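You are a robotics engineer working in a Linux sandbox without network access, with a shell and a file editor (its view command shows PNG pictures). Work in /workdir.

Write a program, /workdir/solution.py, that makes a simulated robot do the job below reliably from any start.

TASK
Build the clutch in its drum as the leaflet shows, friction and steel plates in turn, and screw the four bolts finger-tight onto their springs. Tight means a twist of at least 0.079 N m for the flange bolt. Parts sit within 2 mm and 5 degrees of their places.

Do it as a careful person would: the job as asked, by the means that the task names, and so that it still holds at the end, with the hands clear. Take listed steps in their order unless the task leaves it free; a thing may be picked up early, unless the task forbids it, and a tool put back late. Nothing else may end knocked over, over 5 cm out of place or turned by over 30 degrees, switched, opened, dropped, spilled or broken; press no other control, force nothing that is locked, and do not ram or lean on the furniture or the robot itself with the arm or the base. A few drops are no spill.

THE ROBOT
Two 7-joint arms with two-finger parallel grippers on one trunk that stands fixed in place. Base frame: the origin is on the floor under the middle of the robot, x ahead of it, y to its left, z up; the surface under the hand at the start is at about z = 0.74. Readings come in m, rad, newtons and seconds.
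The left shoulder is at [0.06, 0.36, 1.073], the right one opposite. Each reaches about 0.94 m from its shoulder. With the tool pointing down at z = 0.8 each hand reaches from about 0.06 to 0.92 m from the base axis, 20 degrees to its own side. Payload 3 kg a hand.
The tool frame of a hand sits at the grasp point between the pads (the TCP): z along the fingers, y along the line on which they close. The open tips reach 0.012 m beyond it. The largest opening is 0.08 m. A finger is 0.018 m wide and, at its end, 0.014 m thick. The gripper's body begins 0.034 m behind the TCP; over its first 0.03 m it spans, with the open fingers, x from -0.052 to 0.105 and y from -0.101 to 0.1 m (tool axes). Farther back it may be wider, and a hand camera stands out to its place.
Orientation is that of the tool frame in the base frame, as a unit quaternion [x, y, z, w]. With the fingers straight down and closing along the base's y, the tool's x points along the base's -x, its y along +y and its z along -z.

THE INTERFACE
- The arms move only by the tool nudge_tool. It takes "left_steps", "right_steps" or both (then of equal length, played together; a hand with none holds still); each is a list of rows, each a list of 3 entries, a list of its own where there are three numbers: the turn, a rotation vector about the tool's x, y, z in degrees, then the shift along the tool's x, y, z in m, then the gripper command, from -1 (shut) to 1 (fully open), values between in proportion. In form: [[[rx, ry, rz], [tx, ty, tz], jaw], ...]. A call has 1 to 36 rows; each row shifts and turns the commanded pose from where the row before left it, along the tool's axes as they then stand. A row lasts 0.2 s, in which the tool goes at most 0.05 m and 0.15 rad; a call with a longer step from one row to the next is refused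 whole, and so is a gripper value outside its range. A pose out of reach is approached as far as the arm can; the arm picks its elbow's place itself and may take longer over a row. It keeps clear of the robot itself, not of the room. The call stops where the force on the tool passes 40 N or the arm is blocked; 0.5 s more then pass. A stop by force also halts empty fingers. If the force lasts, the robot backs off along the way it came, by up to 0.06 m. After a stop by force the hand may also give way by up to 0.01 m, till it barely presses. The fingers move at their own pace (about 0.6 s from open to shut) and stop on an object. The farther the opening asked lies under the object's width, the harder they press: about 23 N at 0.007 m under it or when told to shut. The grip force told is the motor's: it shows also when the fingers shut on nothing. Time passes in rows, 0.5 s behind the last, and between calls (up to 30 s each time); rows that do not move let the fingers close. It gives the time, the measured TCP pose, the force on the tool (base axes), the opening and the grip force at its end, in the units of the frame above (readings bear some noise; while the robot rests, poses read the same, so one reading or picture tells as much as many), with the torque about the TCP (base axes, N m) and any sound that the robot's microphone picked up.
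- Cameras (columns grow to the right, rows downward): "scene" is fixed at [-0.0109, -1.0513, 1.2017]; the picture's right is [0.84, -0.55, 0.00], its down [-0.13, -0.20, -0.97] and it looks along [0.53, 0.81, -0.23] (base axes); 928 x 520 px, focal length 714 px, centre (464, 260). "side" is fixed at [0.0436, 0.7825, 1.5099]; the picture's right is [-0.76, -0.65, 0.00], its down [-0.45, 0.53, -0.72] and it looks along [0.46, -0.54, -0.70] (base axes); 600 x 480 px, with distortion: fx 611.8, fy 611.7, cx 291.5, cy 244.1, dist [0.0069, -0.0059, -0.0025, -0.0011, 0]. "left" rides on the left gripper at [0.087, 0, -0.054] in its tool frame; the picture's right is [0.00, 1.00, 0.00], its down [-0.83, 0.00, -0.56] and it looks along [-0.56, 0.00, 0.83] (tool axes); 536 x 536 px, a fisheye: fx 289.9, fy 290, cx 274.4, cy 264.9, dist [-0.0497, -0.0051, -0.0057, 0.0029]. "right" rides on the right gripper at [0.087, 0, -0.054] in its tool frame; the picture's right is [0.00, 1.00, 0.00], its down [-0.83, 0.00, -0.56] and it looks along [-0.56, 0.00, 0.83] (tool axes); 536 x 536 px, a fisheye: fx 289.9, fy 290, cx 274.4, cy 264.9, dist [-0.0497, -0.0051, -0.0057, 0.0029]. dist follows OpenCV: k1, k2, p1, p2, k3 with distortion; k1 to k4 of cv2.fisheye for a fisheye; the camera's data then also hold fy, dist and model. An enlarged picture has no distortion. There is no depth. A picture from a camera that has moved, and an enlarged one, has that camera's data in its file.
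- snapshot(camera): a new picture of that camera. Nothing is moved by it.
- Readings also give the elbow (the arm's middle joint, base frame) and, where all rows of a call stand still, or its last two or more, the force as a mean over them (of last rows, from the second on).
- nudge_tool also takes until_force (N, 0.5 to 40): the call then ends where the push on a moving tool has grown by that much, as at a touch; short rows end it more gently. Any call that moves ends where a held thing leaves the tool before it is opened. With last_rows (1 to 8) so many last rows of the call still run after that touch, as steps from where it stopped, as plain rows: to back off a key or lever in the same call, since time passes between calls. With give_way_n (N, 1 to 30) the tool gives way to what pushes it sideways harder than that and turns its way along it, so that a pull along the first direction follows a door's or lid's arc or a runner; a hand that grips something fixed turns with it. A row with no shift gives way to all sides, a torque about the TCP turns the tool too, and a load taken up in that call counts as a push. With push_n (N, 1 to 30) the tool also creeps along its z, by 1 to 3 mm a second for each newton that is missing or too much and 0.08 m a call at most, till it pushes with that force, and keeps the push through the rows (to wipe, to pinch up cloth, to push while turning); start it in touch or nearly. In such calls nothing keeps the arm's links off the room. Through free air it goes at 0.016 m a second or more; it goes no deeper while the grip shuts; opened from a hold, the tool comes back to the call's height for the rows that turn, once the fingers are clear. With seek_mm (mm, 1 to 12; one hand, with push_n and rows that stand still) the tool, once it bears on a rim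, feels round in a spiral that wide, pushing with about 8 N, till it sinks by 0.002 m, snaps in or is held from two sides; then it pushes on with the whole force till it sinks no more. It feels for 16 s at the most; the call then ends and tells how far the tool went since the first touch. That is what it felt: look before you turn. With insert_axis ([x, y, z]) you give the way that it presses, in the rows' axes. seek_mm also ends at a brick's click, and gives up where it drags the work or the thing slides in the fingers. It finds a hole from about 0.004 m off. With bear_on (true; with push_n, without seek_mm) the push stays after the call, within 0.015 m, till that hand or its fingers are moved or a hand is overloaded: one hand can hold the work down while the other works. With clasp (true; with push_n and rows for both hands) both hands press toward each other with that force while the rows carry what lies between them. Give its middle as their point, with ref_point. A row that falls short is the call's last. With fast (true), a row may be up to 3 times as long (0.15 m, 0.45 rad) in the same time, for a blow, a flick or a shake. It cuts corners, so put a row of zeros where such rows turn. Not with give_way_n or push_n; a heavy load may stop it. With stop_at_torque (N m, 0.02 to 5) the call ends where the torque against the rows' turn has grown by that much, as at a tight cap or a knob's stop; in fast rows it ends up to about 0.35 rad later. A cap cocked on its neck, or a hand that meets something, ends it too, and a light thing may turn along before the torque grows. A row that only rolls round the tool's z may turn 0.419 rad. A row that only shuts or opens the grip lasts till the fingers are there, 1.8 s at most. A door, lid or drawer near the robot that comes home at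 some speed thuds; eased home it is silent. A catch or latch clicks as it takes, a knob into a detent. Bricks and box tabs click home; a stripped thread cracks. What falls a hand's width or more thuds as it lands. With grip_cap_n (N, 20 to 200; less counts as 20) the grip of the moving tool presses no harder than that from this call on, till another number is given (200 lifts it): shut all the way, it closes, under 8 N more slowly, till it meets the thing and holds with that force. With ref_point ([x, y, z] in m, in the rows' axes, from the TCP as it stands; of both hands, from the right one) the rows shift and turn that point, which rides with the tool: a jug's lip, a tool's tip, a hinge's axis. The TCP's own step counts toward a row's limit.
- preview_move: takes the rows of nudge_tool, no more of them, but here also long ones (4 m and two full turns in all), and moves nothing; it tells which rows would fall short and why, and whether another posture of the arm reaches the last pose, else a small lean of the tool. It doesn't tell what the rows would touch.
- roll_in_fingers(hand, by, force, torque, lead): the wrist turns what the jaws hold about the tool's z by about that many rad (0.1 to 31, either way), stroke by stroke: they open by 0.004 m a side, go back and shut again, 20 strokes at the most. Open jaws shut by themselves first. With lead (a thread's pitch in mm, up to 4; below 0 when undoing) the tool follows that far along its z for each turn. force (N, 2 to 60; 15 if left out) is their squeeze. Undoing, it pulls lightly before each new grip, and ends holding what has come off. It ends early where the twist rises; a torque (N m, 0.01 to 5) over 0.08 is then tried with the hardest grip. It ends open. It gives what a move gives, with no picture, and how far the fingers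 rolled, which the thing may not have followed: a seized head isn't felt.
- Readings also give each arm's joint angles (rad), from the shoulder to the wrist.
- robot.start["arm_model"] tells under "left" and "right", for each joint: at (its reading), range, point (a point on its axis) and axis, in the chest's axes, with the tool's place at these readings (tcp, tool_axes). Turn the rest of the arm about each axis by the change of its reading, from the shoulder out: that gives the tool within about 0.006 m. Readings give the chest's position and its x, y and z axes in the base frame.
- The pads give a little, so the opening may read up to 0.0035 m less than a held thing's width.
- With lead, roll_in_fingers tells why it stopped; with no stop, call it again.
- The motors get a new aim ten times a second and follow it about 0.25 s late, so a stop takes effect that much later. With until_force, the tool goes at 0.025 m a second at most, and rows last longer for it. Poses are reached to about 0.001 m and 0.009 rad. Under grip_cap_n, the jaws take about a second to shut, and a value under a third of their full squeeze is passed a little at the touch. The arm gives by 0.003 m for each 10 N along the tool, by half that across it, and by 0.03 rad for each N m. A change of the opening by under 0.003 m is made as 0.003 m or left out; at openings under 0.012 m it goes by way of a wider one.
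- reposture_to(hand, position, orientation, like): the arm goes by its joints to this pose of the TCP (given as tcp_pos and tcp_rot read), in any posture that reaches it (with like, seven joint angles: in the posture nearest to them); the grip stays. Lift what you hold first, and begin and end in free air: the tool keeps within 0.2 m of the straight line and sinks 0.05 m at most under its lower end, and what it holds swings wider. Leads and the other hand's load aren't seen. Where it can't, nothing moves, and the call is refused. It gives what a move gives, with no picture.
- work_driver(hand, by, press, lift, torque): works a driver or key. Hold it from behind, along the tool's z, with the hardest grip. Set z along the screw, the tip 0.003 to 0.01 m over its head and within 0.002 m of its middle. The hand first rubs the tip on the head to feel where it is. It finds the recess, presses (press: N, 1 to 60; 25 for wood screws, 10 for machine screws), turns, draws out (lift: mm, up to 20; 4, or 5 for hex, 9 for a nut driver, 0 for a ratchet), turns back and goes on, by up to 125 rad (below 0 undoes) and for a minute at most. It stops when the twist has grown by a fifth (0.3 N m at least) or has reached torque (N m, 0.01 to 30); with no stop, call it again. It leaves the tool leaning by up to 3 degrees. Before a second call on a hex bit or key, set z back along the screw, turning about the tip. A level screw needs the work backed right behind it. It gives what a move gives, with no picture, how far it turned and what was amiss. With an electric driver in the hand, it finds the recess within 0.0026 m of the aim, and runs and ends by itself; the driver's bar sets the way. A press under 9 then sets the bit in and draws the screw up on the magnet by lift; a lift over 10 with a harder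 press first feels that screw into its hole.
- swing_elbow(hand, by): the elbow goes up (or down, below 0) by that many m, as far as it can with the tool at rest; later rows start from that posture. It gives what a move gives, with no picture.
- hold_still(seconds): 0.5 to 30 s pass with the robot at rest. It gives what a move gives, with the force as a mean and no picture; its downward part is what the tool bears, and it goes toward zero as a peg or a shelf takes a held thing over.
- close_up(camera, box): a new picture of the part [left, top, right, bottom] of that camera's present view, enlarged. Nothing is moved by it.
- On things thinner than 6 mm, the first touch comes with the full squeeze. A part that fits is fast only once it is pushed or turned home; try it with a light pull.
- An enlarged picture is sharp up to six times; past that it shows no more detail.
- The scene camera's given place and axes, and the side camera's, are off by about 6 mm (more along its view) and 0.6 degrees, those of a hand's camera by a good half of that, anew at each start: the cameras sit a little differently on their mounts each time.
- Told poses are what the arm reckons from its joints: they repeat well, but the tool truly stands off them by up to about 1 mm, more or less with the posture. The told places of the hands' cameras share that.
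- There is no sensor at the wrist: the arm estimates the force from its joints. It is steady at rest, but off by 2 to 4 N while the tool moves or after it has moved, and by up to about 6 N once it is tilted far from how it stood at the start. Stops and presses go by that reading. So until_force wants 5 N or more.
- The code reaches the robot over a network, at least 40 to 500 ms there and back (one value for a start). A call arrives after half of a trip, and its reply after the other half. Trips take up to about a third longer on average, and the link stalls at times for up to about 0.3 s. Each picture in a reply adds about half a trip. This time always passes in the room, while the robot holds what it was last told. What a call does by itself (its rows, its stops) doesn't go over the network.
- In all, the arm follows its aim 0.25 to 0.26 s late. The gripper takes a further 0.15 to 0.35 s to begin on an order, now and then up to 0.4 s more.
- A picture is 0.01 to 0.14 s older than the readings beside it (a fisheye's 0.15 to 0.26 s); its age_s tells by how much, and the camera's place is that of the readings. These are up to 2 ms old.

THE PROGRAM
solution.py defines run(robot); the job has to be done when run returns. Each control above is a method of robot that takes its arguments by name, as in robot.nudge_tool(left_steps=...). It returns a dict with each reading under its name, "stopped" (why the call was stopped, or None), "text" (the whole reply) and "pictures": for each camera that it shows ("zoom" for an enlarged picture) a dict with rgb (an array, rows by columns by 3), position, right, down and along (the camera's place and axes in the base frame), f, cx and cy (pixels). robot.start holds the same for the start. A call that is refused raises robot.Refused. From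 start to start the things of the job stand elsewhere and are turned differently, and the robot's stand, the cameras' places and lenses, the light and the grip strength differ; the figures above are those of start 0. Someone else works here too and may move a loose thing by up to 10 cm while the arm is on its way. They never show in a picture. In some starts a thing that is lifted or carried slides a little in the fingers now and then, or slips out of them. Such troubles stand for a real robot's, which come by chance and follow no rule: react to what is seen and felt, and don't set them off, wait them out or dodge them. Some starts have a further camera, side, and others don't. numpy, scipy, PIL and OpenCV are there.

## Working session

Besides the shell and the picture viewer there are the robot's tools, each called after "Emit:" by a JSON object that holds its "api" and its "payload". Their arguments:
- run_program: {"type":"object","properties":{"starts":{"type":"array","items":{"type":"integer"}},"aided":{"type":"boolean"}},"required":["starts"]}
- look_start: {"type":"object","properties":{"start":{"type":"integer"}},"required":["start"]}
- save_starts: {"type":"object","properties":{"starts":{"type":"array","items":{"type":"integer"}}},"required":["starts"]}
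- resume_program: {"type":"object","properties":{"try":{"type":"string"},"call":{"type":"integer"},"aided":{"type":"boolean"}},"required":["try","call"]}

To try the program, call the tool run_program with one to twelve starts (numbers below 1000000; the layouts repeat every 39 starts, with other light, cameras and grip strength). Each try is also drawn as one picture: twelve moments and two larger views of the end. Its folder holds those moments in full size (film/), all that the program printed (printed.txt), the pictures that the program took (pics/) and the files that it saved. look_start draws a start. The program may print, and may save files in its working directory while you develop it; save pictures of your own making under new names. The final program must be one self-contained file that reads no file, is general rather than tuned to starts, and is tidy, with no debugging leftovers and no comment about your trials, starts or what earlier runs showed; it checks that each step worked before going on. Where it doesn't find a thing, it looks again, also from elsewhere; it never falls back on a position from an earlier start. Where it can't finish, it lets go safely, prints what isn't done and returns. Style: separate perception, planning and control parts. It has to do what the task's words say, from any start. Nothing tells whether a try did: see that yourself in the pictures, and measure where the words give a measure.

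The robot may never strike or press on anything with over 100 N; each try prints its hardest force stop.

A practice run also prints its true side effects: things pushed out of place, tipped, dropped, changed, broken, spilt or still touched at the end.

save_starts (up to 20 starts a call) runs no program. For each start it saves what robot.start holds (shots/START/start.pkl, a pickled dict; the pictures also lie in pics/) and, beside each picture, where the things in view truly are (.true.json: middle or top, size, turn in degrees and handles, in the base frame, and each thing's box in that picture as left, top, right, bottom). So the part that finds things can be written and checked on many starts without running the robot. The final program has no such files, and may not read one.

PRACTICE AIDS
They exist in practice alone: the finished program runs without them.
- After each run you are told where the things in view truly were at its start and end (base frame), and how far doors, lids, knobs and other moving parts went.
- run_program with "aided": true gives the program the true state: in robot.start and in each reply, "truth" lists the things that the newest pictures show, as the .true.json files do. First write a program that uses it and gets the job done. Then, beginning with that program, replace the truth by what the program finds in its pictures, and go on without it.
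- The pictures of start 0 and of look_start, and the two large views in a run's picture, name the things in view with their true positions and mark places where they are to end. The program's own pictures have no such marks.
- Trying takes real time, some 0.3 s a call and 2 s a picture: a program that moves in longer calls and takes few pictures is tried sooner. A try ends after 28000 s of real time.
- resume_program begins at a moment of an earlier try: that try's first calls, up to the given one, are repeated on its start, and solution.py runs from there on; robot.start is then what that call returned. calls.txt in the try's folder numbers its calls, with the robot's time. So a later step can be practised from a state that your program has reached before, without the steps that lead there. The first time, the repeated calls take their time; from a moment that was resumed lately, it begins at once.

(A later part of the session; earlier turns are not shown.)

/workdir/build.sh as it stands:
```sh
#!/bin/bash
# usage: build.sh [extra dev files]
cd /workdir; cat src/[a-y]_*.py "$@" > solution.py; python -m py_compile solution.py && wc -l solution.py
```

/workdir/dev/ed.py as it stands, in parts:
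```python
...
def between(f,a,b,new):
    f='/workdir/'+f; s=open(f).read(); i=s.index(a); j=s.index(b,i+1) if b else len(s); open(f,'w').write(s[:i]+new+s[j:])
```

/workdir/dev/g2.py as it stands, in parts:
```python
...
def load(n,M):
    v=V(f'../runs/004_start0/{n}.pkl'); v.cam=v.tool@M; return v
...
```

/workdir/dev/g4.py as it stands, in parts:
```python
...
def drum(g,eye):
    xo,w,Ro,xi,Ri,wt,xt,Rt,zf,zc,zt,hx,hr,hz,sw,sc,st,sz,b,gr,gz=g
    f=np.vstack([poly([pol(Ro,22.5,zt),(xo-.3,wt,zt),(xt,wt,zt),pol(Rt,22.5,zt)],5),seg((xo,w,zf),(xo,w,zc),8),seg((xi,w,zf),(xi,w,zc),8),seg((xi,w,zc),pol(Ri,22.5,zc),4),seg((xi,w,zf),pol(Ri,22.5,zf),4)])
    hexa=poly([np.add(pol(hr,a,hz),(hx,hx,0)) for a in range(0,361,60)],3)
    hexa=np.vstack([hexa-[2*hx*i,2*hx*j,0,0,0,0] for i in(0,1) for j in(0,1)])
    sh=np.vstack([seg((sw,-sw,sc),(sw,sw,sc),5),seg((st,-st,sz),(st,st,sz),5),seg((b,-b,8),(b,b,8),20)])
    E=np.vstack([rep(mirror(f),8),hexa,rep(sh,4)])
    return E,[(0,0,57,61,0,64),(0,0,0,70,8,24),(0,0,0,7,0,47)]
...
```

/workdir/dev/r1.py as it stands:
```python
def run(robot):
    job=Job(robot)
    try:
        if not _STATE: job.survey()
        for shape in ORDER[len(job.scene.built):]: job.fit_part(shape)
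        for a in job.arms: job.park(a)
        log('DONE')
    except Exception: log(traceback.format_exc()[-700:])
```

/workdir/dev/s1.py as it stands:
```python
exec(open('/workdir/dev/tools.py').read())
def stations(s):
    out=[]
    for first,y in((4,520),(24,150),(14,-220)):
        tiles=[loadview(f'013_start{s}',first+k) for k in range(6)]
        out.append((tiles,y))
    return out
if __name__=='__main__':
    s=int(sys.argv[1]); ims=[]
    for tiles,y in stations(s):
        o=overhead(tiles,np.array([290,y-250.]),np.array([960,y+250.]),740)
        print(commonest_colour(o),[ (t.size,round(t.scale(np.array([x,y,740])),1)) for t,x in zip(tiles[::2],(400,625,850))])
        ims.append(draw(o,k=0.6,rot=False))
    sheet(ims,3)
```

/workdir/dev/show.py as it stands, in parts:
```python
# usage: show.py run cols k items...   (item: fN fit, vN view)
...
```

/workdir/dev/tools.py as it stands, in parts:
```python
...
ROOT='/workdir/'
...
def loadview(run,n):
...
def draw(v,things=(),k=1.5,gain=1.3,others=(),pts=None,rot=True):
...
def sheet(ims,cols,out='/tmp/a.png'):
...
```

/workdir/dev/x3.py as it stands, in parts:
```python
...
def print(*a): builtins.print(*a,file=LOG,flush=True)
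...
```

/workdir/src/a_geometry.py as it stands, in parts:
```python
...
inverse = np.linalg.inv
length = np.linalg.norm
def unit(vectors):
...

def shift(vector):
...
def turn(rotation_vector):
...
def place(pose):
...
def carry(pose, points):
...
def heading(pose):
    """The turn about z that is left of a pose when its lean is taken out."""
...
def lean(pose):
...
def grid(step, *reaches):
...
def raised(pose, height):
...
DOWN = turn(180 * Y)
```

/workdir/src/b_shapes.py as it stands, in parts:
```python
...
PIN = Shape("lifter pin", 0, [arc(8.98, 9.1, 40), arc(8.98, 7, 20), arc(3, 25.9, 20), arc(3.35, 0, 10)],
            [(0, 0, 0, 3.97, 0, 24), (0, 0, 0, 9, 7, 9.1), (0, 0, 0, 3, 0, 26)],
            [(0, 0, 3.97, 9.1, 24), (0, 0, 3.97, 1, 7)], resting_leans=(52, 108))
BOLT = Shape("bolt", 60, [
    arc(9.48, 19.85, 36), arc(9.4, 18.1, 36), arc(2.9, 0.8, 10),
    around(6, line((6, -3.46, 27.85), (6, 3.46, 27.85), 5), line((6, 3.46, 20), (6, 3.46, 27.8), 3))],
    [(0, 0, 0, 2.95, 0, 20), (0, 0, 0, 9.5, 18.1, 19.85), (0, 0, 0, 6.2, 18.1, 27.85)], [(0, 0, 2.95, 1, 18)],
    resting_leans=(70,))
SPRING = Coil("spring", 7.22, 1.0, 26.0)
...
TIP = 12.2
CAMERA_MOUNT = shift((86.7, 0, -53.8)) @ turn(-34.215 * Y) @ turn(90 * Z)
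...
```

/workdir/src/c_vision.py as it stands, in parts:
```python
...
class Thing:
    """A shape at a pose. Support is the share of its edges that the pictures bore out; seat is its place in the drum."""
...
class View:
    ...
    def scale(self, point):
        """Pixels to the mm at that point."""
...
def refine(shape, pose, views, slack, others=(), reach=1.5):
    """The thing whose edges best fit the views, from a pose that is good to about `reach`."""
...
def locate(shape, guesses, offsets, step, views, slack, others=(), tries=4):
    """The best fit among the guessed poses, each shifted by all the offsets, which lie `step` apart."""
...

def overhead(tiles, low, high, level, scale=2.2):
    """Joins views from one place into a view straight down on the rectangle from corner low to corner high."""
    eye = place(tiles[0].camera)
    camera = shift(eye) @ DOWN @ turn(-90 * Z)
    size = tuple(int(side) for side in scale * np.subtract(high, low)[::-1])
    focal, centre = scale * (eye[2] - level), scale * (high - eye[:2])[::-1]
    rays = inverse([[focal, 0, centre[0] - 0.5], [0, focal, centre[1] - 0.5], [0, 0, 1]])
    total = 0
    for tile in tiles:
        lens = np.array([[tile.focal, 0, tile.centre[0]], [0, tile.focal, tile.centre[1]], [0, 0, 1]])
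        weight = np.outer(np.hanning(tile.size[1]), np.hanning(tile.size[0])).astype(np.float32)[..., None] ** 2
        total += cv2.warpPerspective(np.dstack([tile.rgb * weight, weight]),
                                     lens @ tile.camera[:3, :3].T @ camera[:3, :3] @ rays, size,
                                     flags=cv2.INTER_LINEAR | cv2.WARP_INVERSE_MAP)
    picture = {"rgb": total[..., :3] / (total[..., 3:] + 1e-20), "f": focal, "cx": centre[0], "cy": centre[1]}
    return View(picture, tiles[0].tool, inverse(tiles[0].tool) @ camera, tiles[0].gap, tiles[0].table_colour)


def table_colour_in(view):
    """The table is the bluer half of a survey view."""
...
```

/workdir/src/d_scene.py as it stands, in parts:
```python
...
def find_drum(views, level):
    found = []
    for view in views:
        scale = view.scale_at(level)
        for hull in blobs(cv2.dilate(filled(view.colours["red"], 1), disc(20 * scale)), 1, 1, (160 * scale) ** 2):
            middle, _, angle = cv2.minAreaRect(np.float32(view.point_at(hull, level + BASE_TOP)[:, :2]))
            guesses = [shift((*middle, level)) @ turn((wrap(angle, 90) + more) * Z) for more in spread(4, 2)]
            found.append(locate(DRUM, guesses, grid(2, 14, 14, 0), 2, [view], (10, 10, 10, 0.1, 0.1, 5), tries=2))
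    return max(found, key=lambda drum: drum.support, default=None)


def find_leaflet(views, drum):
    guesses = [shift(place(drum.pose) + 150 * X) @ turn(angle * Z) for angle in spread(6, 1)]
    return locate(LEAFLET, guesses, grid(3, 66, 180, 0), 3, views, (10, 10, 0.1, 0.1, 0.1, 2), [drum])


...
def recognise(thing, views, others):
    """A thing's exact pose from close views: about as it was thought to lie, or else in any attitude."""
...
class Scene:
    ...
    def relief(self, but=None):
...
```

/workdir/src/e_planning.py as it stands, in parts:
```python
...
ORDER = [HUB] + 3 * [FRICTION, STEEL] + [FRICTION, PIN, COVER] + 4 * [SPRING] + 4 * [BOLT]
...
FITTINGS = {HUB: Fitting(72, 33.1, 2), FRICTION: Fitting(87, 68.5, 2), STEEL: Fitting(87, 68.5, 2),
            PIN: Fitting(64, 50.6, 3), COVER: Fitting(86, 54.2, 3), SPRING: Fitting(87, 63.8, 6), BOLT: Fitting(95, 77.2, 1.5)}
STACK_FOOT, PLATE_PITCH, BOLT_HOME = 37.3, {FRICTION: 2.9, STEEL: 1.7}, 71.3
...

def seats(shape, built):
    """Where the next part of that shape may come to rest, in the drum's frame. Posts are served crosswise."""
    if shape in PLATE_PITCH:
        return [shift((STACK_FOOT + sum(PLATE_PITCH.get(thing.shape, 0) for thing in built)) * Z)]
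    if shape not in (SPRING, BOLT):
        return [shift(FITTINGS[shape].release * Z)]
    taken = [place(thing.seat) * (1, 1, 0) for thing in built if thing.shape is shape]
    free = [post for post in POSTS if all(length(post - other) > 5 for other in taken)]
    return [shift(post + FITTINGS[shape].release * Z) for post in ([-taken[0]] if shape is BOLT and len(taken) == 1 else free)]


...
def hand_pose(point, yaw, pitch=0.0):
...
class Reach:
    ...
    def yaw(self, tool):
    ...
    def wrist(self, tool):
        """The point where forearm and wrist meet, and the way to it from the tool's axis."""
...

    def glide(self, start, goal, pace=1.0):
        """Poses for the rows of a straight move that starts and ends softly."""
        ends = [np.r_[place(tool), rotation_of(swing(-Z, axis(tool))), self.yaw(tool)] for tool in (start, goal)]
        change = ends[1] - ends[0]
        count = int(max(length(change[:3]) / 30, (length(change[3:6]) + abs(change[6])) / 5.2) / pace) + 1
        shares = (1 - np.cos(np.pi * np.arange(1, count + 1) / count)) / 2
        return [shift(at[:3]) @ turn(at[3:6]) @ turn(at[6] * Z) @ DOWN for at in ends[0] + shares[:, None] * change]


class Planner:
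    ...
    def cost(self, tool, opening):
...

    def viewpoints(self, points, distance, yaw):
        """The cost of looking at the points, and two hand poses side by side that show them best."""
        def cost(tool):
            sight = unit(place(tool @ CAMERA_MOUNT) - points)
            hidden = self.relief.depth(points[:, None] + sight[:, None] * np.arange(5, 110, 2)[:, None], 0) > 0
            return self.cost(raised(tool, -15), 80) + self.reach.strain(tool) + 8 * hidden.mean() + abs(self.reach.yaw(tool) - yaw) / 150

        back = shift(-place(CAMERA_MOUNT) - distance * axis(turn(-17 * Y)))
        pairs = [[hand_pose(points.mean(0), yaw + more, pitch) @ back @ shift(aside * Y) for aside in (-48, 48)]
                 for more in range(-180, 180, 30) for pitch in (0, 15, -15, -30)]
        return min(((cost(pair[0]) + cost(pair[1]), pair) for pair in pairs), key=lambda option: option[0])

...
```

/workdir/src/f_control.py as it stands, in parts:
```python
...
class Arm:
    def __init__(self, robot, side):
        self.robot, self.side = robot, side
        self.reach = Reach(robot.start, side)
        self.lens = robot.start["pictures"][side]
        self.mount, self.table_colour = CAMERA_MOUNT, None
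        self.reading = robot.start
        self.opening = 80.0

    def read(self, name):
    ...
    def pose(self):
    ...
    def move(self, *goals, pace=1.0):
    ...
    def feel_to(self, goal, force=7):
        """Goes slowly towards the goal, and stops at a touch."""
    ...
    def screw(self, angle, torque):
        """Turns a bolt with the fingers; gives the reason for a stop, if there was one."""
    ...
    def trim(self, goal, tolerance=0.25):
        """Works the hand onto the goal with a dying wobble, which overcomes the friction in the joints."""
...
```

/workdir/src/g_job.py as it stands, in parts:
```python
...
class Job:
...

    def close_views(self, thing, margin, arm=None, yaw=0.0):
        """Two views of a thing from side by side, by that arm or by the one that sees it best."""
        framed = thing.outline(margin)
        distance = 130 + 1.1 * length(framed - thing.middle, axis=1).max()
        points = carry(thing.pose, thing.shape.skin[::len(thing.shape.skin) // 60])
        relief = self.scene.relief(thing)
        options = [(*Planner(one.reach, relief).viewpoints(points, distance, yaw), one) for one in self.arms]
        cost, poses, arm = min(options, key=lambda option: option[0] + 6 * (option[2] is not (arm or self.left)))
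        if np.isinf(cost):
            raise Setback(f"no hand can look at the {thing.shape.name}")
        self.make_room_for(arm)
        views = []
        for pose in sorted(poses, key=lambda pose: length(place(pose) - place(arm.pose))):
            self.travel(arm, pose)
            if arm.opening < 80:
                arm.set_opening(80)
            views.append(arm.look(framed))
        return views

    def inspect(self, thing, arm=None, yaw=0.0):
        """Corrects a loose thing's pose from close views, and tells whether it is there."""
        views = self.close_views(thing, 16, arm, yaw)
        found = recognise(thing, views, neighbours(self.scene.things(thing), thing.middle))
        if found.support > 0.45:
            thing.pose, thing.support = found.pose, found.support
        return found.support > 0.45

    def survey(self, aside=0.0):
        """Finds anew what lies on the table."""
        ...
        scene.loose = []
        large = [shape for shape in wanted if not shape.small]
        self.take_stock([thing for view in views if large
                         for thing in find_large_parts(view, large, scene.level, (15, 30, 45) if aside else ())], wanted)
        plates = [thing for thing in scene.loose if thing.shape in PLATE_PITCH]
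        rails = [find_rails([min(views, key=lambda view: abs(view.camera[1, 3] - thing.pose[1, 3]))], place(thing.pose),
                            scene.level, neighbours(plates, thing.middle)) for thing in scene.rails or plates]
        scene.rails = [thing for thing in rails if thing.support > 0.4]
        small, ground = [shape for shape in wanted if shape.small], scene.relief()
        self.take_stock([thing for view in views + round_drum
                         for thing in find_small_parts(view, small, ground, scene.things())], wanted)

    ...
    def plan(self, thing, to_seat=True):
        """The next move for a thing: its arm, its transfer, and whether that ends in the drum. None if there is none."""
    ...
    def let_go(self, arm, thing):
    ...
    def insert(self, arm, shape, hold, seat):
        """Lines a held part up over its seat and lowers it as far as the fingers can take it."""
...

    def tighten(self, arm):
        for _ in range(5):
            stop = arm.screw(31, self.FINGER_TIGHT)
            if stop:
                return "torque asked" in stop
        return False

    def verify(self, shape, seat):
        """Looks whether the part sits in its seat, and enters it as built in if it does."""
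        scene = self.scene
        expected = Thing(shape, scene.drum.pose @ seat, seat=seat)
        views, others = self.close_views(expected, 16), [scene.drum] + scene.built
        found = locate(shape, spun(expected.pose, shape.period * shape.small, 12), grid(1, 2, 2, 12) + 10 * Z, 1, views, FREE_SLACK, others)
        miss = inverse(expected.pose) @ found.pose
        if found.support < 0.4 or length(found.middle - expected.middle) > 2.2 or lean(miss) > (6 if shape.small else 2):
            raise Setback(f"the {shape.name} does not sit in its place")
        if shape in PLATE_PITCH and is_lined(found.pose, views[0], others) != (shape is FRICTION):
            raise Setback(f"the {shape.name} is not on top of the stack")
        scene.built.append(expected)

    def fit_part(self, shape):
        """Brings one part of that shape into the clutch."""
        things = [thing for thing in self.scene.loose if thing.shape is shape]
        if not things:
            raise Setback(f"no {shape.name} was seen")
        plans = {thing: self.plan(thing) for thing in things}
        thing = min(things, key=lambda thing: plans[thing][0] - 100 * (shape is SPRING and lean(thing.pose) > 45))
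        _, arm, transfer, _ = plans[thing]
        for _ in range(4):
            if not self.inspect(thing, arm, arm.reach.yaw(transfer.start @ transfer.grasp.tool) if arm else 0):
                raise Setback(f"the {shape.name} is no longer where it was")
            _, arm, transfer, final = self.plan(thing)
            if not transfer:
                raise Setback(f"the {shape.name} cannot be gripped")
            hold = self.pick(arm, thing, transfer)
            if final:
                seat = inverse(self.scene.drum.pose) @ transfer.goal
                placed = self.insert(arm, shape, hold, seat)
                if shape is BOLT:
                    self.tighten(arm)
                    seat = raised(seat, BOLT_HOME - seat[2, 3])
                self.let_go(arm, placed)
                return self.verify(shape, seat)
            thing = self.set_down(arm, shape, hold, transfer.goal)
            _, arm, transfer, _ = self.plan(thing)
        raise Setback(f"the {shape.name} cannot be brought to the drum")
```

```bash
cd /workdir && cat > /tmp/t.py <<'E'
import sys; sys.path.insert(0,'/workdir/dev')
from s2 import *
class R: pass
def pos(T): return np.r_[place(T), heading(T), lean(T)].round().astype(int)
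for s in (3,20):
    r=R(); r.start=pickle.load(open(f'/workdir/shots/{s}/start.pkl','rb')); job=Job(r); sc=job.scene
    O=[overhead(tiles,np.array([392,y-250.]),np.array([960,y+250.]),740,1.7) for tiles,y in stations(s)]
    for o in O: o.table_colour=table_colour_in(o)
    it=iter([O[0],O[2],O[1]]); job.overhead_view=lambda *a:next(it); job.park=lambda a:0; job.close_views=lambda *a:[O[1]]; job.inspect=lambda *a:True
    job.survey()
    for shape in ORDER:
        t0=time.time(); P={t:job.plan(t) for t in sc.loose if t.shape is shape}; th=min(P,key=lambda t:P[t][0]-100*(lean(t.pose)>45)); c,arm,t,fin=P[th]
        print(shape.name[:6],pos(th.pose),round(c,1),*((arm.side[0],fin,round(t.grasp.cost,1),pos(t.start@t.grasp.tool@DOWN)[3:],pos(t.goal@t.grasp.tool@DOWN)) if t else ()),f'{time.time()-t0:.1f}s')
        seat=inverse(sc.drum.pose)@t.goal if fin else seats(shape,sc.built)[0]
        sc.loose.remove(th); sc.built.append(Thing(shape,sc.drum.pose@seat,seat=seat))
E
python /tmp/t.py
```

```text
hub [617 232 742  10   0] 1.5 l True 0.0 [-35   0] [797 151 816 -45   0] 0.1s
fricti [654 409 754   9   3] 8.1 l False 0.0 [-81   3] [603 400 766 -80   0] 0.8s
steel  [ 620 -125  756    3    0] 8.3 l False 0.0 [-87   0] [608 401 766 -80   0] 0.8s
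fricti [778 580 758   7   0] 8.3 l False 0.0 [-83   0] [603 400 766 -80   0] 0.8s
steel  [ 772 -130  756   23    0] 10.4 r False 0.0 [83  0] [ 574 -124  766   88    0] 0.5s
fricti [629 555 759  24   1] 9.2 l False 0.0 [-66   1] [705 425 766 -72   0] 0.6s
steel  [ 616 -266  756   13    0] 15.5 r False 3.3 [73 10] [ 571 -259  768   80   10] 0.4s
fricti [803 435 758  36   0] 11.1 l False 3.0 [-9  0] [578 539 768 -72   0] 0.7s
lifter [784  32 741   0   1] 4.1 l True 0.6 [50  7] [796 151 817   0   7] 1.9s
pressu [ 831 -331  745   24    3] 10.5 r False 0.0 [-66   3] [ 400 -100  767    0    0] 0.2s
spring [702 175 748 177  88] 11.8 l True 6.8 [-179   40] [766 170 834   0  49] 6.0s
spring [523  51 740   0   3] 1.4 l True 0.0 [30  3] [816 170 832   0   0] 0.7s
spring [630  65 748   0   2] 2.0 l True 0.0 [-60   2] [777 132 832 -75   0] 1.1s
spring [739 223 750   0   1] 2.8 l True 1.2 [-20  13] [815 132 833 -45  14] 0.8s
bolt [527 148 743  10   2] 0.6 l True 0.0 [-20   2] [777 170 850   0   0] 3.1s
bolt [545   7 741   9   2] 1.6 l True 0.6 [-20   7] [815 132 851   0   7] 2.8s
bolt [836 227 749  57   1] 3.5 l True 0.6 [-93   7] [777 132 852   0   7] 2.6s
bolt [782  80 749  47   1] 8.7 l True 3.8 [77 20] [808 170 853   0  21] 2.1s
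hub [674 276 741  12   0] 3.2 l True 1.2 [-33   7] [846 202 816 -45   7] 0.1s
fricti [619 490 757  28   0] 8.0 l False 0.0 [73  0] [572 511 766  66   0] 0.7s
steel  [705 -39 755   6   0] 8.7 l False 0.0 [-84   0] [665 476 766  74   0] 0.7s
fricti [806 588 758  24   0] 8.3 l False 0.0 [69  0] [572 511 766  66   0] 0.6s
steel  [ 705 -179  757   15    1] 13.6 l False 3.3 [-75  10] [665 475 767  74  10] 0.5s
fricti [661 631 758  44   0] 9.2 l False 0.0 [-91   0] [572 511 766  66   0] 0.4s
steel  [856 -38 757  25   0] 18.8 r False 6.3 [85 12] [ 655 -180  768   90   12] 0.1s
fricti [764 446 758  11   0] 9.4 l False 0.0 [56  0] [667 467 766  66   0] 0.2s
lifter [560 247 740   0   1] 2.7 l True 0.6 [0 7] [846 202 817   0   7] 1.9s
pressu [ 851 -230  749    5    0] 10.9 r False 0.7 [5 7] [ 399 -180  768    0    7] 0.1s
spring [547 110 741   0   0] 1.3 l True 0.0 [0 0] [827 221 831   0   0] 6.2s
spring [474  63 741   0   1] 2.1 l True 0.6 [0 8] [827 183 832 -45   7] 8.9s
spring [912 330 740   0   1] 7.7 l True 2.3 [-150   28] [ 864  219  834 -135   28] 5.1s
spring [860  87 741   0   0] 10.8 l True 6.3 [30 28] [857 177 838  30  28] 4.6s
bolt [595   4 740  13   0] 1.1 l True 0.0 [-17   0] [827 220 850   0   0] 1.3s
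bolt [578 311 740   4   1] 2.5 l True 1.2 [-26  14] [864 182 852   0  14] 4.2s
bolt [ 585 -133  740   37    1] 1.5 l True 0.6 [7 6] [827 182 851   0   7] 0.5s
bolt [710 156 748  -1   1] 2.4 l True 1.2 [29 15] [864 221 852   0  14] 1.0s
```

```bash
cd /workdir && python - <<'E'
import sys; sys.path.insert(0,'dev'); from ed import *
between('src/e_planning.py','def seats(','    if shape not in (SPRING, BOLT):','''def home_height(shape, built):
    """How high over the drum's foot the next part of that shape sits in the end."""
    if shape in PLATE_PITCH:
        return STACK_FOOT + sum(PLATE_PITCH.get(thing.shape, 0) for thing in built)
    return BOLT_HOME if shape is BOLT else FITTINGS[shape].release


def seats(shape, built):
    """Where the fingers may put the next part of that shape, in the drum's frame. Bolts go in crosswise."""
''')
sub('src/e_planning.py','''    def glide(self''','''    def upright(self, point, yaw):
        """The hand with the middle of its pads at the point, leaning no more than it must to reach there."""
        outward = unit((point - self.shoulder) * (1, 1, 0))
        poses = [shift(point) @ turn(tilt * np.cross(outward, Z)) @ hand_pose((TIP - 4) * Z, yaw) for tilt in range(12)]
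        return next((pose for pose in poses if length(self.wrist(pose)[0] - self.shoulder) < self.STRETCH - 6), poses[-1])

    def glide(self''')
between('src/g_job.py','    def tighten(','    def verify','''    def tighten(self, arm, bolt):
        """Screws down a bolt that stands in its post, taking it anew from straight above if need be."""
        tool = arm.reach.upright(carry(bolt.pose, 24.6 * Z), arm.reach.yaw(arm.pose))
        miss = inverse(tool) @ arm.pose
        if length(place(miss)) > 1.5 or lean(miss) > 3.5:
            self.let_go(arm, bolt)
            arm.opening = 26
            arm.move(raised(tool, 20), pace=0.6)
            arm.trim(raised(tool, 20))
            arm.feel_to(tool)
        for _ in range(5):
            stop = arm.screw(31, self.FINGER_TIGHT)
            if stop:
                return "torque asked" in stop
        return False

''')
sub('src/g_job.py','''                    self.tighten(arm)
                    seat = raised(seat, BOLT_HOME - seat[2, 3])
                self.let_go(arm, placed)
                return self.verify(shape, seat)''','''                    self.tighten(arm, placed)
                self.let_go(arm, placed)
                return self.verify(shape, raised(seat, home_height(shape, self.scene.built) - seat[2, 3]))''')
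E
./build.sh dev/debug.py dev/r1.py
```

```text
1497 solution.py
```

Emit:
{"api": "run_program", "payload": {"starts": [0], "aided": true}}

```text
start 0: the program ran to its end; ended at 555 s after 253 calls; force stops 0; side effects: none; picture: runs/016_start0/film.png
truly, at the start (base frame, m): splined hub middle [0.581, 0.235, 0.763], turned -86.0 degrees; brown friction plate middle [0.547, 0.416, 0.758], turned -97.0 degrees; steel plate middle [0.606, -0.085, 0.758], turned -85.0 degrees; brown friction plate middle [0.566, 0.562, 0.758], turned -83.0 degrees; steel plate middle [0.606, -0.225, 0.758], turned -75.0 degrees; brown friction plate middle [0.697, 0.396, 0.758], turned -69.0 degrees; steel plate middle [0.758, -0.085, 0.758], turned -65.0 degrees; brown friction plate middle [0.716, 0.543, 0.758], turned -55.0 degrees; webbed pressure plate middle [0.843, -0.26, 0.758], turned -146.0 degrees; lifter pin middle [0.503, -0.114, 0.753], turned 84.0 degrees; blue spring middle [0.693, 0.206, 0.761], turned 157.0 degrees; blue spring middle [0.425, 0.083, 0.753], turned 82.0 degrees; blue spring middle [0.678, 0.032, 0.753], turned -164.0 degrees; blue spring middle [0.459, 0.087, 0.753], turned -3.0 degrees; flange bolt middle [0.774, 0.044, 0.754], turned 100.0 degrees; flange bolt middle [0.721, 0.073, 0.762], turned 90.0 degrees
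truly, at the end (base frame, m): splined hub middle [0.747, 0.15, 0.797], turned -90.0 degrees; brown friction plate middle [0.747, 0.149, 0.784], turned 180.0 degrees; steel plate middle [0.748, 0.15, 0.782], turned 0.0 degrees; brown friction plate middle [0.747, 0.15, 0.779], turned 0.0 degrees; steel plate middle [0.747, 0.151, 0.791], turned 30.0 degrees; brown friction plate middle [0.747, 0.15, 0.793], turned -135.0 degrees; steel plate middle [0.747, 0.15, 0.786], turned 30.0 degrees; brown friction plate middle [0.747, 0.15, 0.788], turned -135.0 degrees; webbed pressure plate middle [0.843, -0.26, 0.758], turned -146.0 degrees; lifter pin middle [0.503, -0.114, 0.753], turned 84.0 degrees; blue spring middle [0.693, 0.206, 0.761], turned 157.0 degrees; blue spring middle [0.425, 0.083, 0.753], turned 82.0 degrees; blue spring middle [0.678, 0.032, 0.753], turned -164.0 degrees; blue spring middle [0.459, 0.087, 0.753], turned -3.0 degrees; flange bolt middle [0.774, 0.044, 0.754], turned 100.0 degrees; flange bolt middle [0.721, 0.073, 0.762], turned 90.0 degrees
```

```bash
cd /workdir; cut -c1-420 runs/016_start0/log.txt | head -70
```

```text
c7 cal left 0.84 (1.5 -0.9 3.0 0.1 0.2 -0.3)
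c22 cal right 0.88 (-2.7 -0.2 1.3 -0.1 0.2 0.1)
c39     fit 0 drum [28] (747.7 150.1 741.9 -0.6 0.1) s 0.69 
c39     fit 1 leafle [10, 21, 28] (843.2 149.5 741.9 0.2 0.1) s 0.69 
c43     fit 2 drum [29, 30] (748.5 149.8 740.7 -0.6 0.1) s 0.63 
c43 SURVEY level 740.33 rails 7 fri(547,418,L0,0.83) fri(697,397,L2,0.83) ste(606,-225,L0,0.81) ste(606,-84,L0,0.80) ste(758,-84,L0,0.77) hub(584,237,L0,0.71) fri(717,543,L2,0.54) fri(567,564,L0,0.54) pre(843,-260,L3,0.51) lif(503,-114,L1,0.89) spr(460,89,L2,0.84) spr(426,86,L2,0.84) bol(721,73,L1,0.81) bol(774,44,L2,0.80) spr(694,206,L1,0.74) bol(497,-66,L1,0.72) spr(679,33,L1,0.69) bol(477,-164,L2,0.65)
c43 PART 0 hub t 55.20 cpu 18.72
c47     fit 98 hub [31, 32] (582.0 235.6 739.6 3.1 0.6) s 0.55 err(0.8 0.4 0.1) T0
c47     fit 99 hub [31, 32] (581.7 236.5 740.4 2.9 0.2) s 0.54 err(0.7 1.4 1.0) T0
c47     fit 100 hub [31, 32] (581.7 236.5 740.4 2.9 0.2) s 0.54 err(0.7 1.4 0.9) T0
c47   pick left cost 1.23 grasp 0.00 (581.7 235.3 781.6 48.1 0.6) -> (748.6 149.8 815.8 44.4 0.1)
c51     fit 101 hub [33] (581.5 235.6 740.4 2.9 0.1) s 0.72 err(0.5 0.7 1.0) T0
c52     feel l miss (0.5 -0.3 -0.5) F (-0.7 -0.4 0.7) j (0.3 0.5 -0.1 2.2 0.1 0.4 1.0)
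c54     held gap 64.30
c56     fit 102 hub [34] (748.2 149.8 817.1 -0.8 0.8) s 0.65 err(0.3 0.0 0.7) T1
c56     slid (0.2 0.0 -0.6 -0.0 0.7 0.2)
c57     fit 103 drum [35] (747.5 150.0 741.3 -0.6 0.1) s 0.76 
c62     feel l miss (0.2 0.1 0.9) F (-0.5 -0.6 2.1) j (0.4 0.8 -0.1 1.5 0.1 0.8 1.0)
c69     fit 104 hub [36, 37] (748.6 150.5 773.9 -0.7 0.3) s 0.51 err(1.8 0.4 0.5) T0
c69 PART 1 friction plate t 125.70 cpu 23.49
c73     fit 105 fricti [38, 39] (567.1 564.0 757.2 50.1 0.7) s 0.61 err(1.1 2.0 0.7) T0
c73   pick left cost 1.32 grasp 0.00 (619.4 568.7 766.5 -84.9 0.7) -> (749.2 202.3 818.9 -0.6 0.1)
c78     fit 106 fricti [40] (566.4 563.8 757.0 50.4 0.4) s 0.66 err(0.4 1.8 0.5) T0
c79     feel l miss (-0.2 0.2 0.0) F (-0.3 -0.9 1.1) j (-0.5 0.7 0.1 2.0 -0.1 0.5 -1.8)
c81     held gap 17.50
c83     fit 107 fricti [41] (748.0 150.0 831.9 -0.7 1.4) s 0.75 err(-0.0 -0.0 0.4) T1
c83     slid (0.4 0.2 0.2 -0.5 1.1 -0.1)
c84     fit 108 drum [42] (747.0 150.3 741.2 -0.7 0.1) s 0.65 
c86     feel l miss (-0.2 -0.0 -0.1) F (0.1 -0.5 1.4) j (0.3 0.8 -0.0 1.6 0.0 0.8 0.2)
c93     fit 109 fricti [43, 44] (748.1 149.7 778.6 -0.7 0.7) s 0.65 err(1.1 -0.3 1.1) T0
c93 PART 2 steel plate t 184.40 cpu 26.99
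c97     fit 110 steel  [45, 46] (607.3 -84.6 756.8 5.1 1.1) s 0.55 err(1.3 0.4 -0.2) T0
c97     fit 111 steel  [45, 46] (607.1 -85.0 756.4 4.4 1.5) s 0.59 err(1.1 -0.0 -0.6) T0
c97     fit 112 steel  [45, 46] (607.1 -85.0 756.3 4.3 1.5) s 0.60 err(1.1 -0.1 -0.7) T0
c97   pick left cost 1.17 grasp 0.00 (559.8 -88.9 765.8 -85.7 1.5) -> (748.0 102.4 818.9 -0.6 0.1)
c99     fit 113 steel  [47] (606.6 -85.7 756.8 4.4 0.2) s 0.90 err(0.6 -0.7 -0.2) T0
c100     feel l miss (0.2 0.3 -0.2) F (1.9 -1.4 1.2) j (0.6 0.8 0.2 1.7 -0.3 0.7 -0.6)
c102     held gap 12.80
c104     fit 114 steel  [48] (749.6 150.1 833.1 179.2 1.3) s 0.72 err(1.6 0.1 0.1) T1
c104     slid (-0.7 0.4 -0.5 0.0 -1.3 -0.2)
c105     fit 115 drum [49] (748.2 149.9 741.4 -0.7 0.1) s 0.69 
c110     feel l miss (0.7 -0.0 0.3) F (-0.3 -0.3 1.6) j (0.4 0.9 -0.1 1.3 0.1 0.9 0.3)
c117     fit 116 steel  [50, 51] (748.5 150.9 781.0 179.8 0.8) s 0.53 err(0.5 0.9 -0.0) T0
c117 PART 3 friction plate t 237.50 cpu 30.69
c121     fit 117 fricti [52, 53] (547.0 415.5 757.1 36.7 1.0) s 0.65 err(-0.0 -0.5 0.6) T0
c121   pick left cost 0.98 grasp 0.00 (494.9 423.2 766.1 81.7 1.0) -> (749.2 202.3 818.9 -0.6 0.1)
c125     fit 118 fricti [54] (547.4 415.1 757.1 37.0 0.1) s 0.85 err(0.4 -0.9 0.6) T0
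c126     feel l miss (0.2 0.1 -0.2) F (-0.2 0.4 1.1) j (0.2 0.4 -0.2 2.5 0.5 0.2 0.9)
c128     held gap 17.50
c130     fit 119 fricti [55] (748.9 150.2 831.2 -0.4 0.8) s 0.75 err(-0.2 0.2 0.7) T1
c130     slid (-0.0 0.1 -0.0 -0.5 -0.4 -0.5)
c131     fit 120 drum [56] (746.7 150.6 741.6 -0.6 0.1) s 0.61 
c136     feel l miss (0.2 0.0 0.4) F (-0.5 -1.4 0.0) j (0.3 0.8 -0.1 1.5 0.1 0.8 0.1)
c143     fit 121 fricti [57, 58] (747.2 150.0 782.9 -0.7 0.2) s 0.68 err(0.2 1.0 0.4) T0
c143 PART 4 steel plate t 295.60 cpu 34.13
c148     fit 122 steel  [59, 60] (758.4 -85.4 756.3 24.3 0.3) s 0.65 err(0.4 -0.4 -0.7) T0
c148   pick left cost 2.66 grasp 0.00 (711.2 -80.6 765.8 -95.7 0.3) -> (748.0 102.4 818.9 -0.6 0.1)
c152     fit 123 steel  [61] (758.4 -86.0 757.0 24.2 0.3) s 0.89 err(0.4 -1.0 -0.0) T0
c153     feel l miss (0.1 -0.1 0.4) F (-0.1 -0.5 0.2) j (0.5 1.2 0.2 0.9 -0.3 1.0 -1.0)
c155     held gap 12.80
c157     fit 124 steel  [62] (749.3 149.8 831.7 179.2 0.7) s 0.68 err(1.3 -0.2 0.7) T1
c157     slid (-0.6 0.4 -0.7 0.0 0.5 -0.1)
c158     fit 125 drum [63] (748.3 149.9 741.4 -0.7 0.1) s 0.67 
c163     feel l miss (-0.1 -0.3 -0.1) F (-0.3 0.3 0.6) j (0.4 0.9 -0.1 1.4 0.1 0.9 0.3)
c170     fit 126 steel  [64, 65] (747.5 150.5 785.4 179.4 0.1) s 0.65 err(0.5 0.5 0.4) T0
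c170 PART 5 friction plate t 364.50 cpu 38.10
c174     fit 127 fricti [66, 67] (716.6 543.8 756.3 78.2 1.7) s 0.61 err(0.6 0.7 -0.2) T0
c174   pick left cost 0.98 grasp 0.00 (665.2 554.2 766.1 78.2 1.7) -> (749.2 202.3 818.9 -0.6 0.1)
c179     fit 128 fricti [68] (717.1 543.4 756.8 78.8 0.8) s 0.66 err(1.1 0.3 0.3) T0
c180     feel l miss (0.2 0.0 -0.1) F (-0.2 -0.1 1.4) j (0.0 0.8 -0.4 1.8 0.4 0.6 0.8)
```

```bash
cd /workdir && tail -12 runs/016_start0/log.txt | cut -c1-200 | grep -v '^ '; cat >> dev/tools.py <<'E'
def pos(T): return np.r_[place(T), heading(T), lean(T)]
SH={s.name:s for s in list(globals().values()) if isinstance(s,Shape)}
def fits(run): return pickle.load(open(sorted(glob.glob(ROOT+f'runs/{run}*'))[0]+'/fits.pkl','rb'))
E
cat > /tmp/t.py <<'E'
exec(open('/workdir/dev/tools.py').read())
F=fits('016')
for n in (2,98,105,110,117,122,127):
    f=F[n]; r=[]
    for i in f[2]:
        v=loadview('016',i); t=refine(SH[f[0]],f[1],[v],(5,5,5,1,1,5)); r.append(t); 
    print(n,f[0][:5],round(f[3],2),[round(float(t.support),2) for t in r],pos(r[1].pose)-pos(r[0].pose),pos(r[0].pose)[[2,4]],place(v.tool)-place(loadview('016',f[2][0]).tool),round(v.scale(place(f[1])),1))
E
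python /tmp/t.py; python dev/show.py 016 4 0.9 f105 f110 v28 2>/dev/null || python dev/show.py 016 4 0.9 f105 f110
```

```text
c253     fit 144 lifter [87, 88] (504.1 -114.3 757.4 49.7 178.2) s 0.60 err(1.5 -0.1 -8.6) T0
c253 SETBACK the lifter pin cannot be gripped
c253 Traceback (most recent call last):
<run_path>.Setback: the lifter pin cannot be gripped

2 drum 0.63 [0.74, 0.76] [-1.05  0.65 -0.04  0.05  0.11] [741.68   0.14] [ 1.  97.5 -0.2] 1.8
98 hub 0.55 [0.76, 0.73] [ 0.48 -1.02  0.23 -0.03 -0.08] [740.39   0.24] [-63.6 -70.6   0.4] 2.9
105 frict 0.61 [0.89, 0.89] [-0.58  0.84 -0.47  0.01  0.11] [757.72   0.05] [56.4 76.3  2. ] 2.6
110 steel 0.55 [0.86, 0.85] [ 0.16 -1.11  0.58 -0.   -0.01] [756.32   0.35] [-95.1  -8.2  -0.7] 2.9
117 frict 0.65 [0.9, 0.89] [-0.56 -1.25 -0.03  0.02  0.04] [757.41   0.1 ] [-94.9  13.6  -1.4] 2.6
122 steel 0.65 [0.9, 0.9] [ 0.93 -0.46  0.32 -0.01  0.2 ] [756.6    0.23] [ -8.2 -96.   -0.1] 3.0
127 frict 0.61 [0.9, 0.9] [-0.69 -0.97  0.02 -0.02  0.03] [757.82   0.15] [-95.5  14.   -0.2] 2.6
```

View /tmp/a.png

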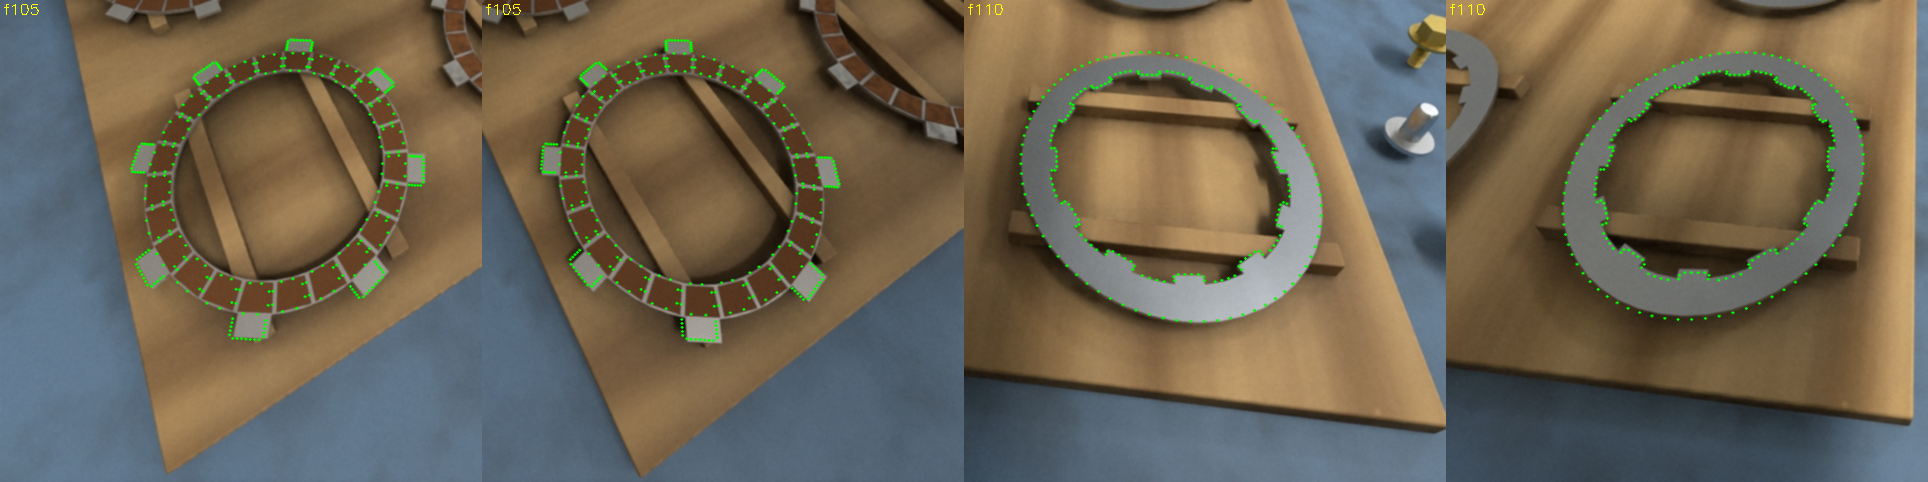

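```bash
cd /workdir && python - <<'E'
import sys; sys.path.insert(0,'dev'); from ed import *
sub('src/c_vision.py','def overhead(','''def find_twist(thing, views):
    """By how much the camera is turned about the upright, from how a large thing seems to shift between two views."""
    first, second = (locate(thing.shape, [thing.pose], grid(1.5, 5, 5, 6), 1.5, [view], (5, 5, 5, 5, 5, 5)) for view in views)
    base = place(views[1].camera) - place(views[0].camera)
    twist = np.degrees(np.cross(base, second.middle - first.middle)[2] / (base @ base))
    return twist if min(first.support, second.support) > 0.45 and abs(twist) < 2 else 0.0


def overhead(''')
between('src/g_job.py','    def close_views','        framed =','''    def close_views(self, thing, margin, arm=None, yaw=0.0, pair=False):
        """Views of a thing by that arm, or by the other if it sees far better. A small thing is seen from two places."""
''')
sub('src/g_job.py','viewpoints(points, distance, yaw), one)','viewpoints(points, distance, yaw, asides), one)')
sub('src/g_job.py','''        relief = self.scene.relief(thing)
        options = [(*''','''        relief, asides = self.scene.relief(thing), (-48, 48) if pair or thing.shape.small else (0,)
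        options = [(*''')
sub('src/e_planning.py','distance, yaw):\n        """The cost of looking at the points, and two hand poses side by side that show them best."""','distance, yaw, asides):\n        """The cost of looking at the points, and the hand poses side by side that show them best."""')
sub('src/e_planning.py','for aside in (-48, 48)]','for aside in asides]')
sub('src/e_planning.py','pairs = [[hand_pose','rows = [[hand_pose')
sub('src/e_planning.py','''                 for more in range(-180, 180, 30) for pitch in (0, 15, -15, -30)]
        return min(((cost(pair[0]) + cost(pair[1]), pair) for pair in pairs)''','''                for more in range(-180, 180, 30) for pitch in (0, 15, -15, -30)]
        return min(((np.mean([cost(tool) for tool in row]), row) for row in rows)''')
sub('src/g_job.py','option[0] + 6 * (option','option[0] + 3 * (option')
sub('src/g_job.py','''    def inspect(''','''    def untwist(self, arm, thing):
        arm.mount = turn(-find_twist(thing, self.close_views(thing, 10, arm, pair=True)) * Z) @ arm.mount

    def inspect(''')
sub('src/g_job.py','''find_leaflet(views, drum)
        round_drum = self.close_views(scene.drum, 25)
''','''find_leaflet(views, drum)
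            self.untwist(self.left, drum)
        round_drum = self.close_views(scene.drum, 10, pair=True)
''')
sub('src/g_job.py','''        small, ground = [shape''','''        if plates and not self.right.untwisted:
            self.untwist(self.right, min(plates, key=lambda thing: length(thing.middle - self.right.reach.shoulder)))
        small, ground = [shape''')
sub('src/g_job.py','''@ arm.mount

    def inspect''','''@ arm.mount
        arm.untwisted = True

    def inspect''')
sub('src/f_control.py','self.mount, self.table_colour = CAMERA_MOUNT, None','self.mount, self.untwisted, self.table_colour = CAMERA_MOUNT, False, None')
sub('src/d_scene.py','(10, 10, 10, 0.1, 0.1, 5), tries=2','(10, 10, 10, 0.001, 0.001, 5), tries=2')
E
cat > /tmp/t.py <<'E'
exec(open('/workdir/dev/tools.py').read())
F=fits('016')
print([round(find_twist(Thing(SH[F[n][0]],F[n][1]),[loadview('016',i) for i in F[n][2]]),2) for n in (2,98,105,110,117,122,127)])
V=[loadview('016',i) for i in (87,88)]
for v in V: v.camera=v.tool@turn(-.62*Z)@inverse(v.tool)@v.camera
t0=time.time(); t=recognise(Thing(PIN,shift((503,-114,740.3))),V,[]); print(pos(t.pose),t.support,time.time()-t0)
o=loadview('016',28)
sheet([draw(v,[t],k=1) for v in V]+[cv2.resize(draw(o,k=1,rot=False),(396,536),interpolation=cv2.INTER_AREA)],3)
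E
python /tmp/t.py
```

```text
[np.float64(0.53), np.float64(0.64), np.float64(0.66), np.float64(0.67), np.float64(0.71), np.float64(0.57), np.float64(0.64)]
[ 504.09 -114.32  740.48   -0.      0.02] 0.9033885086435263 0.4118640422821045
```

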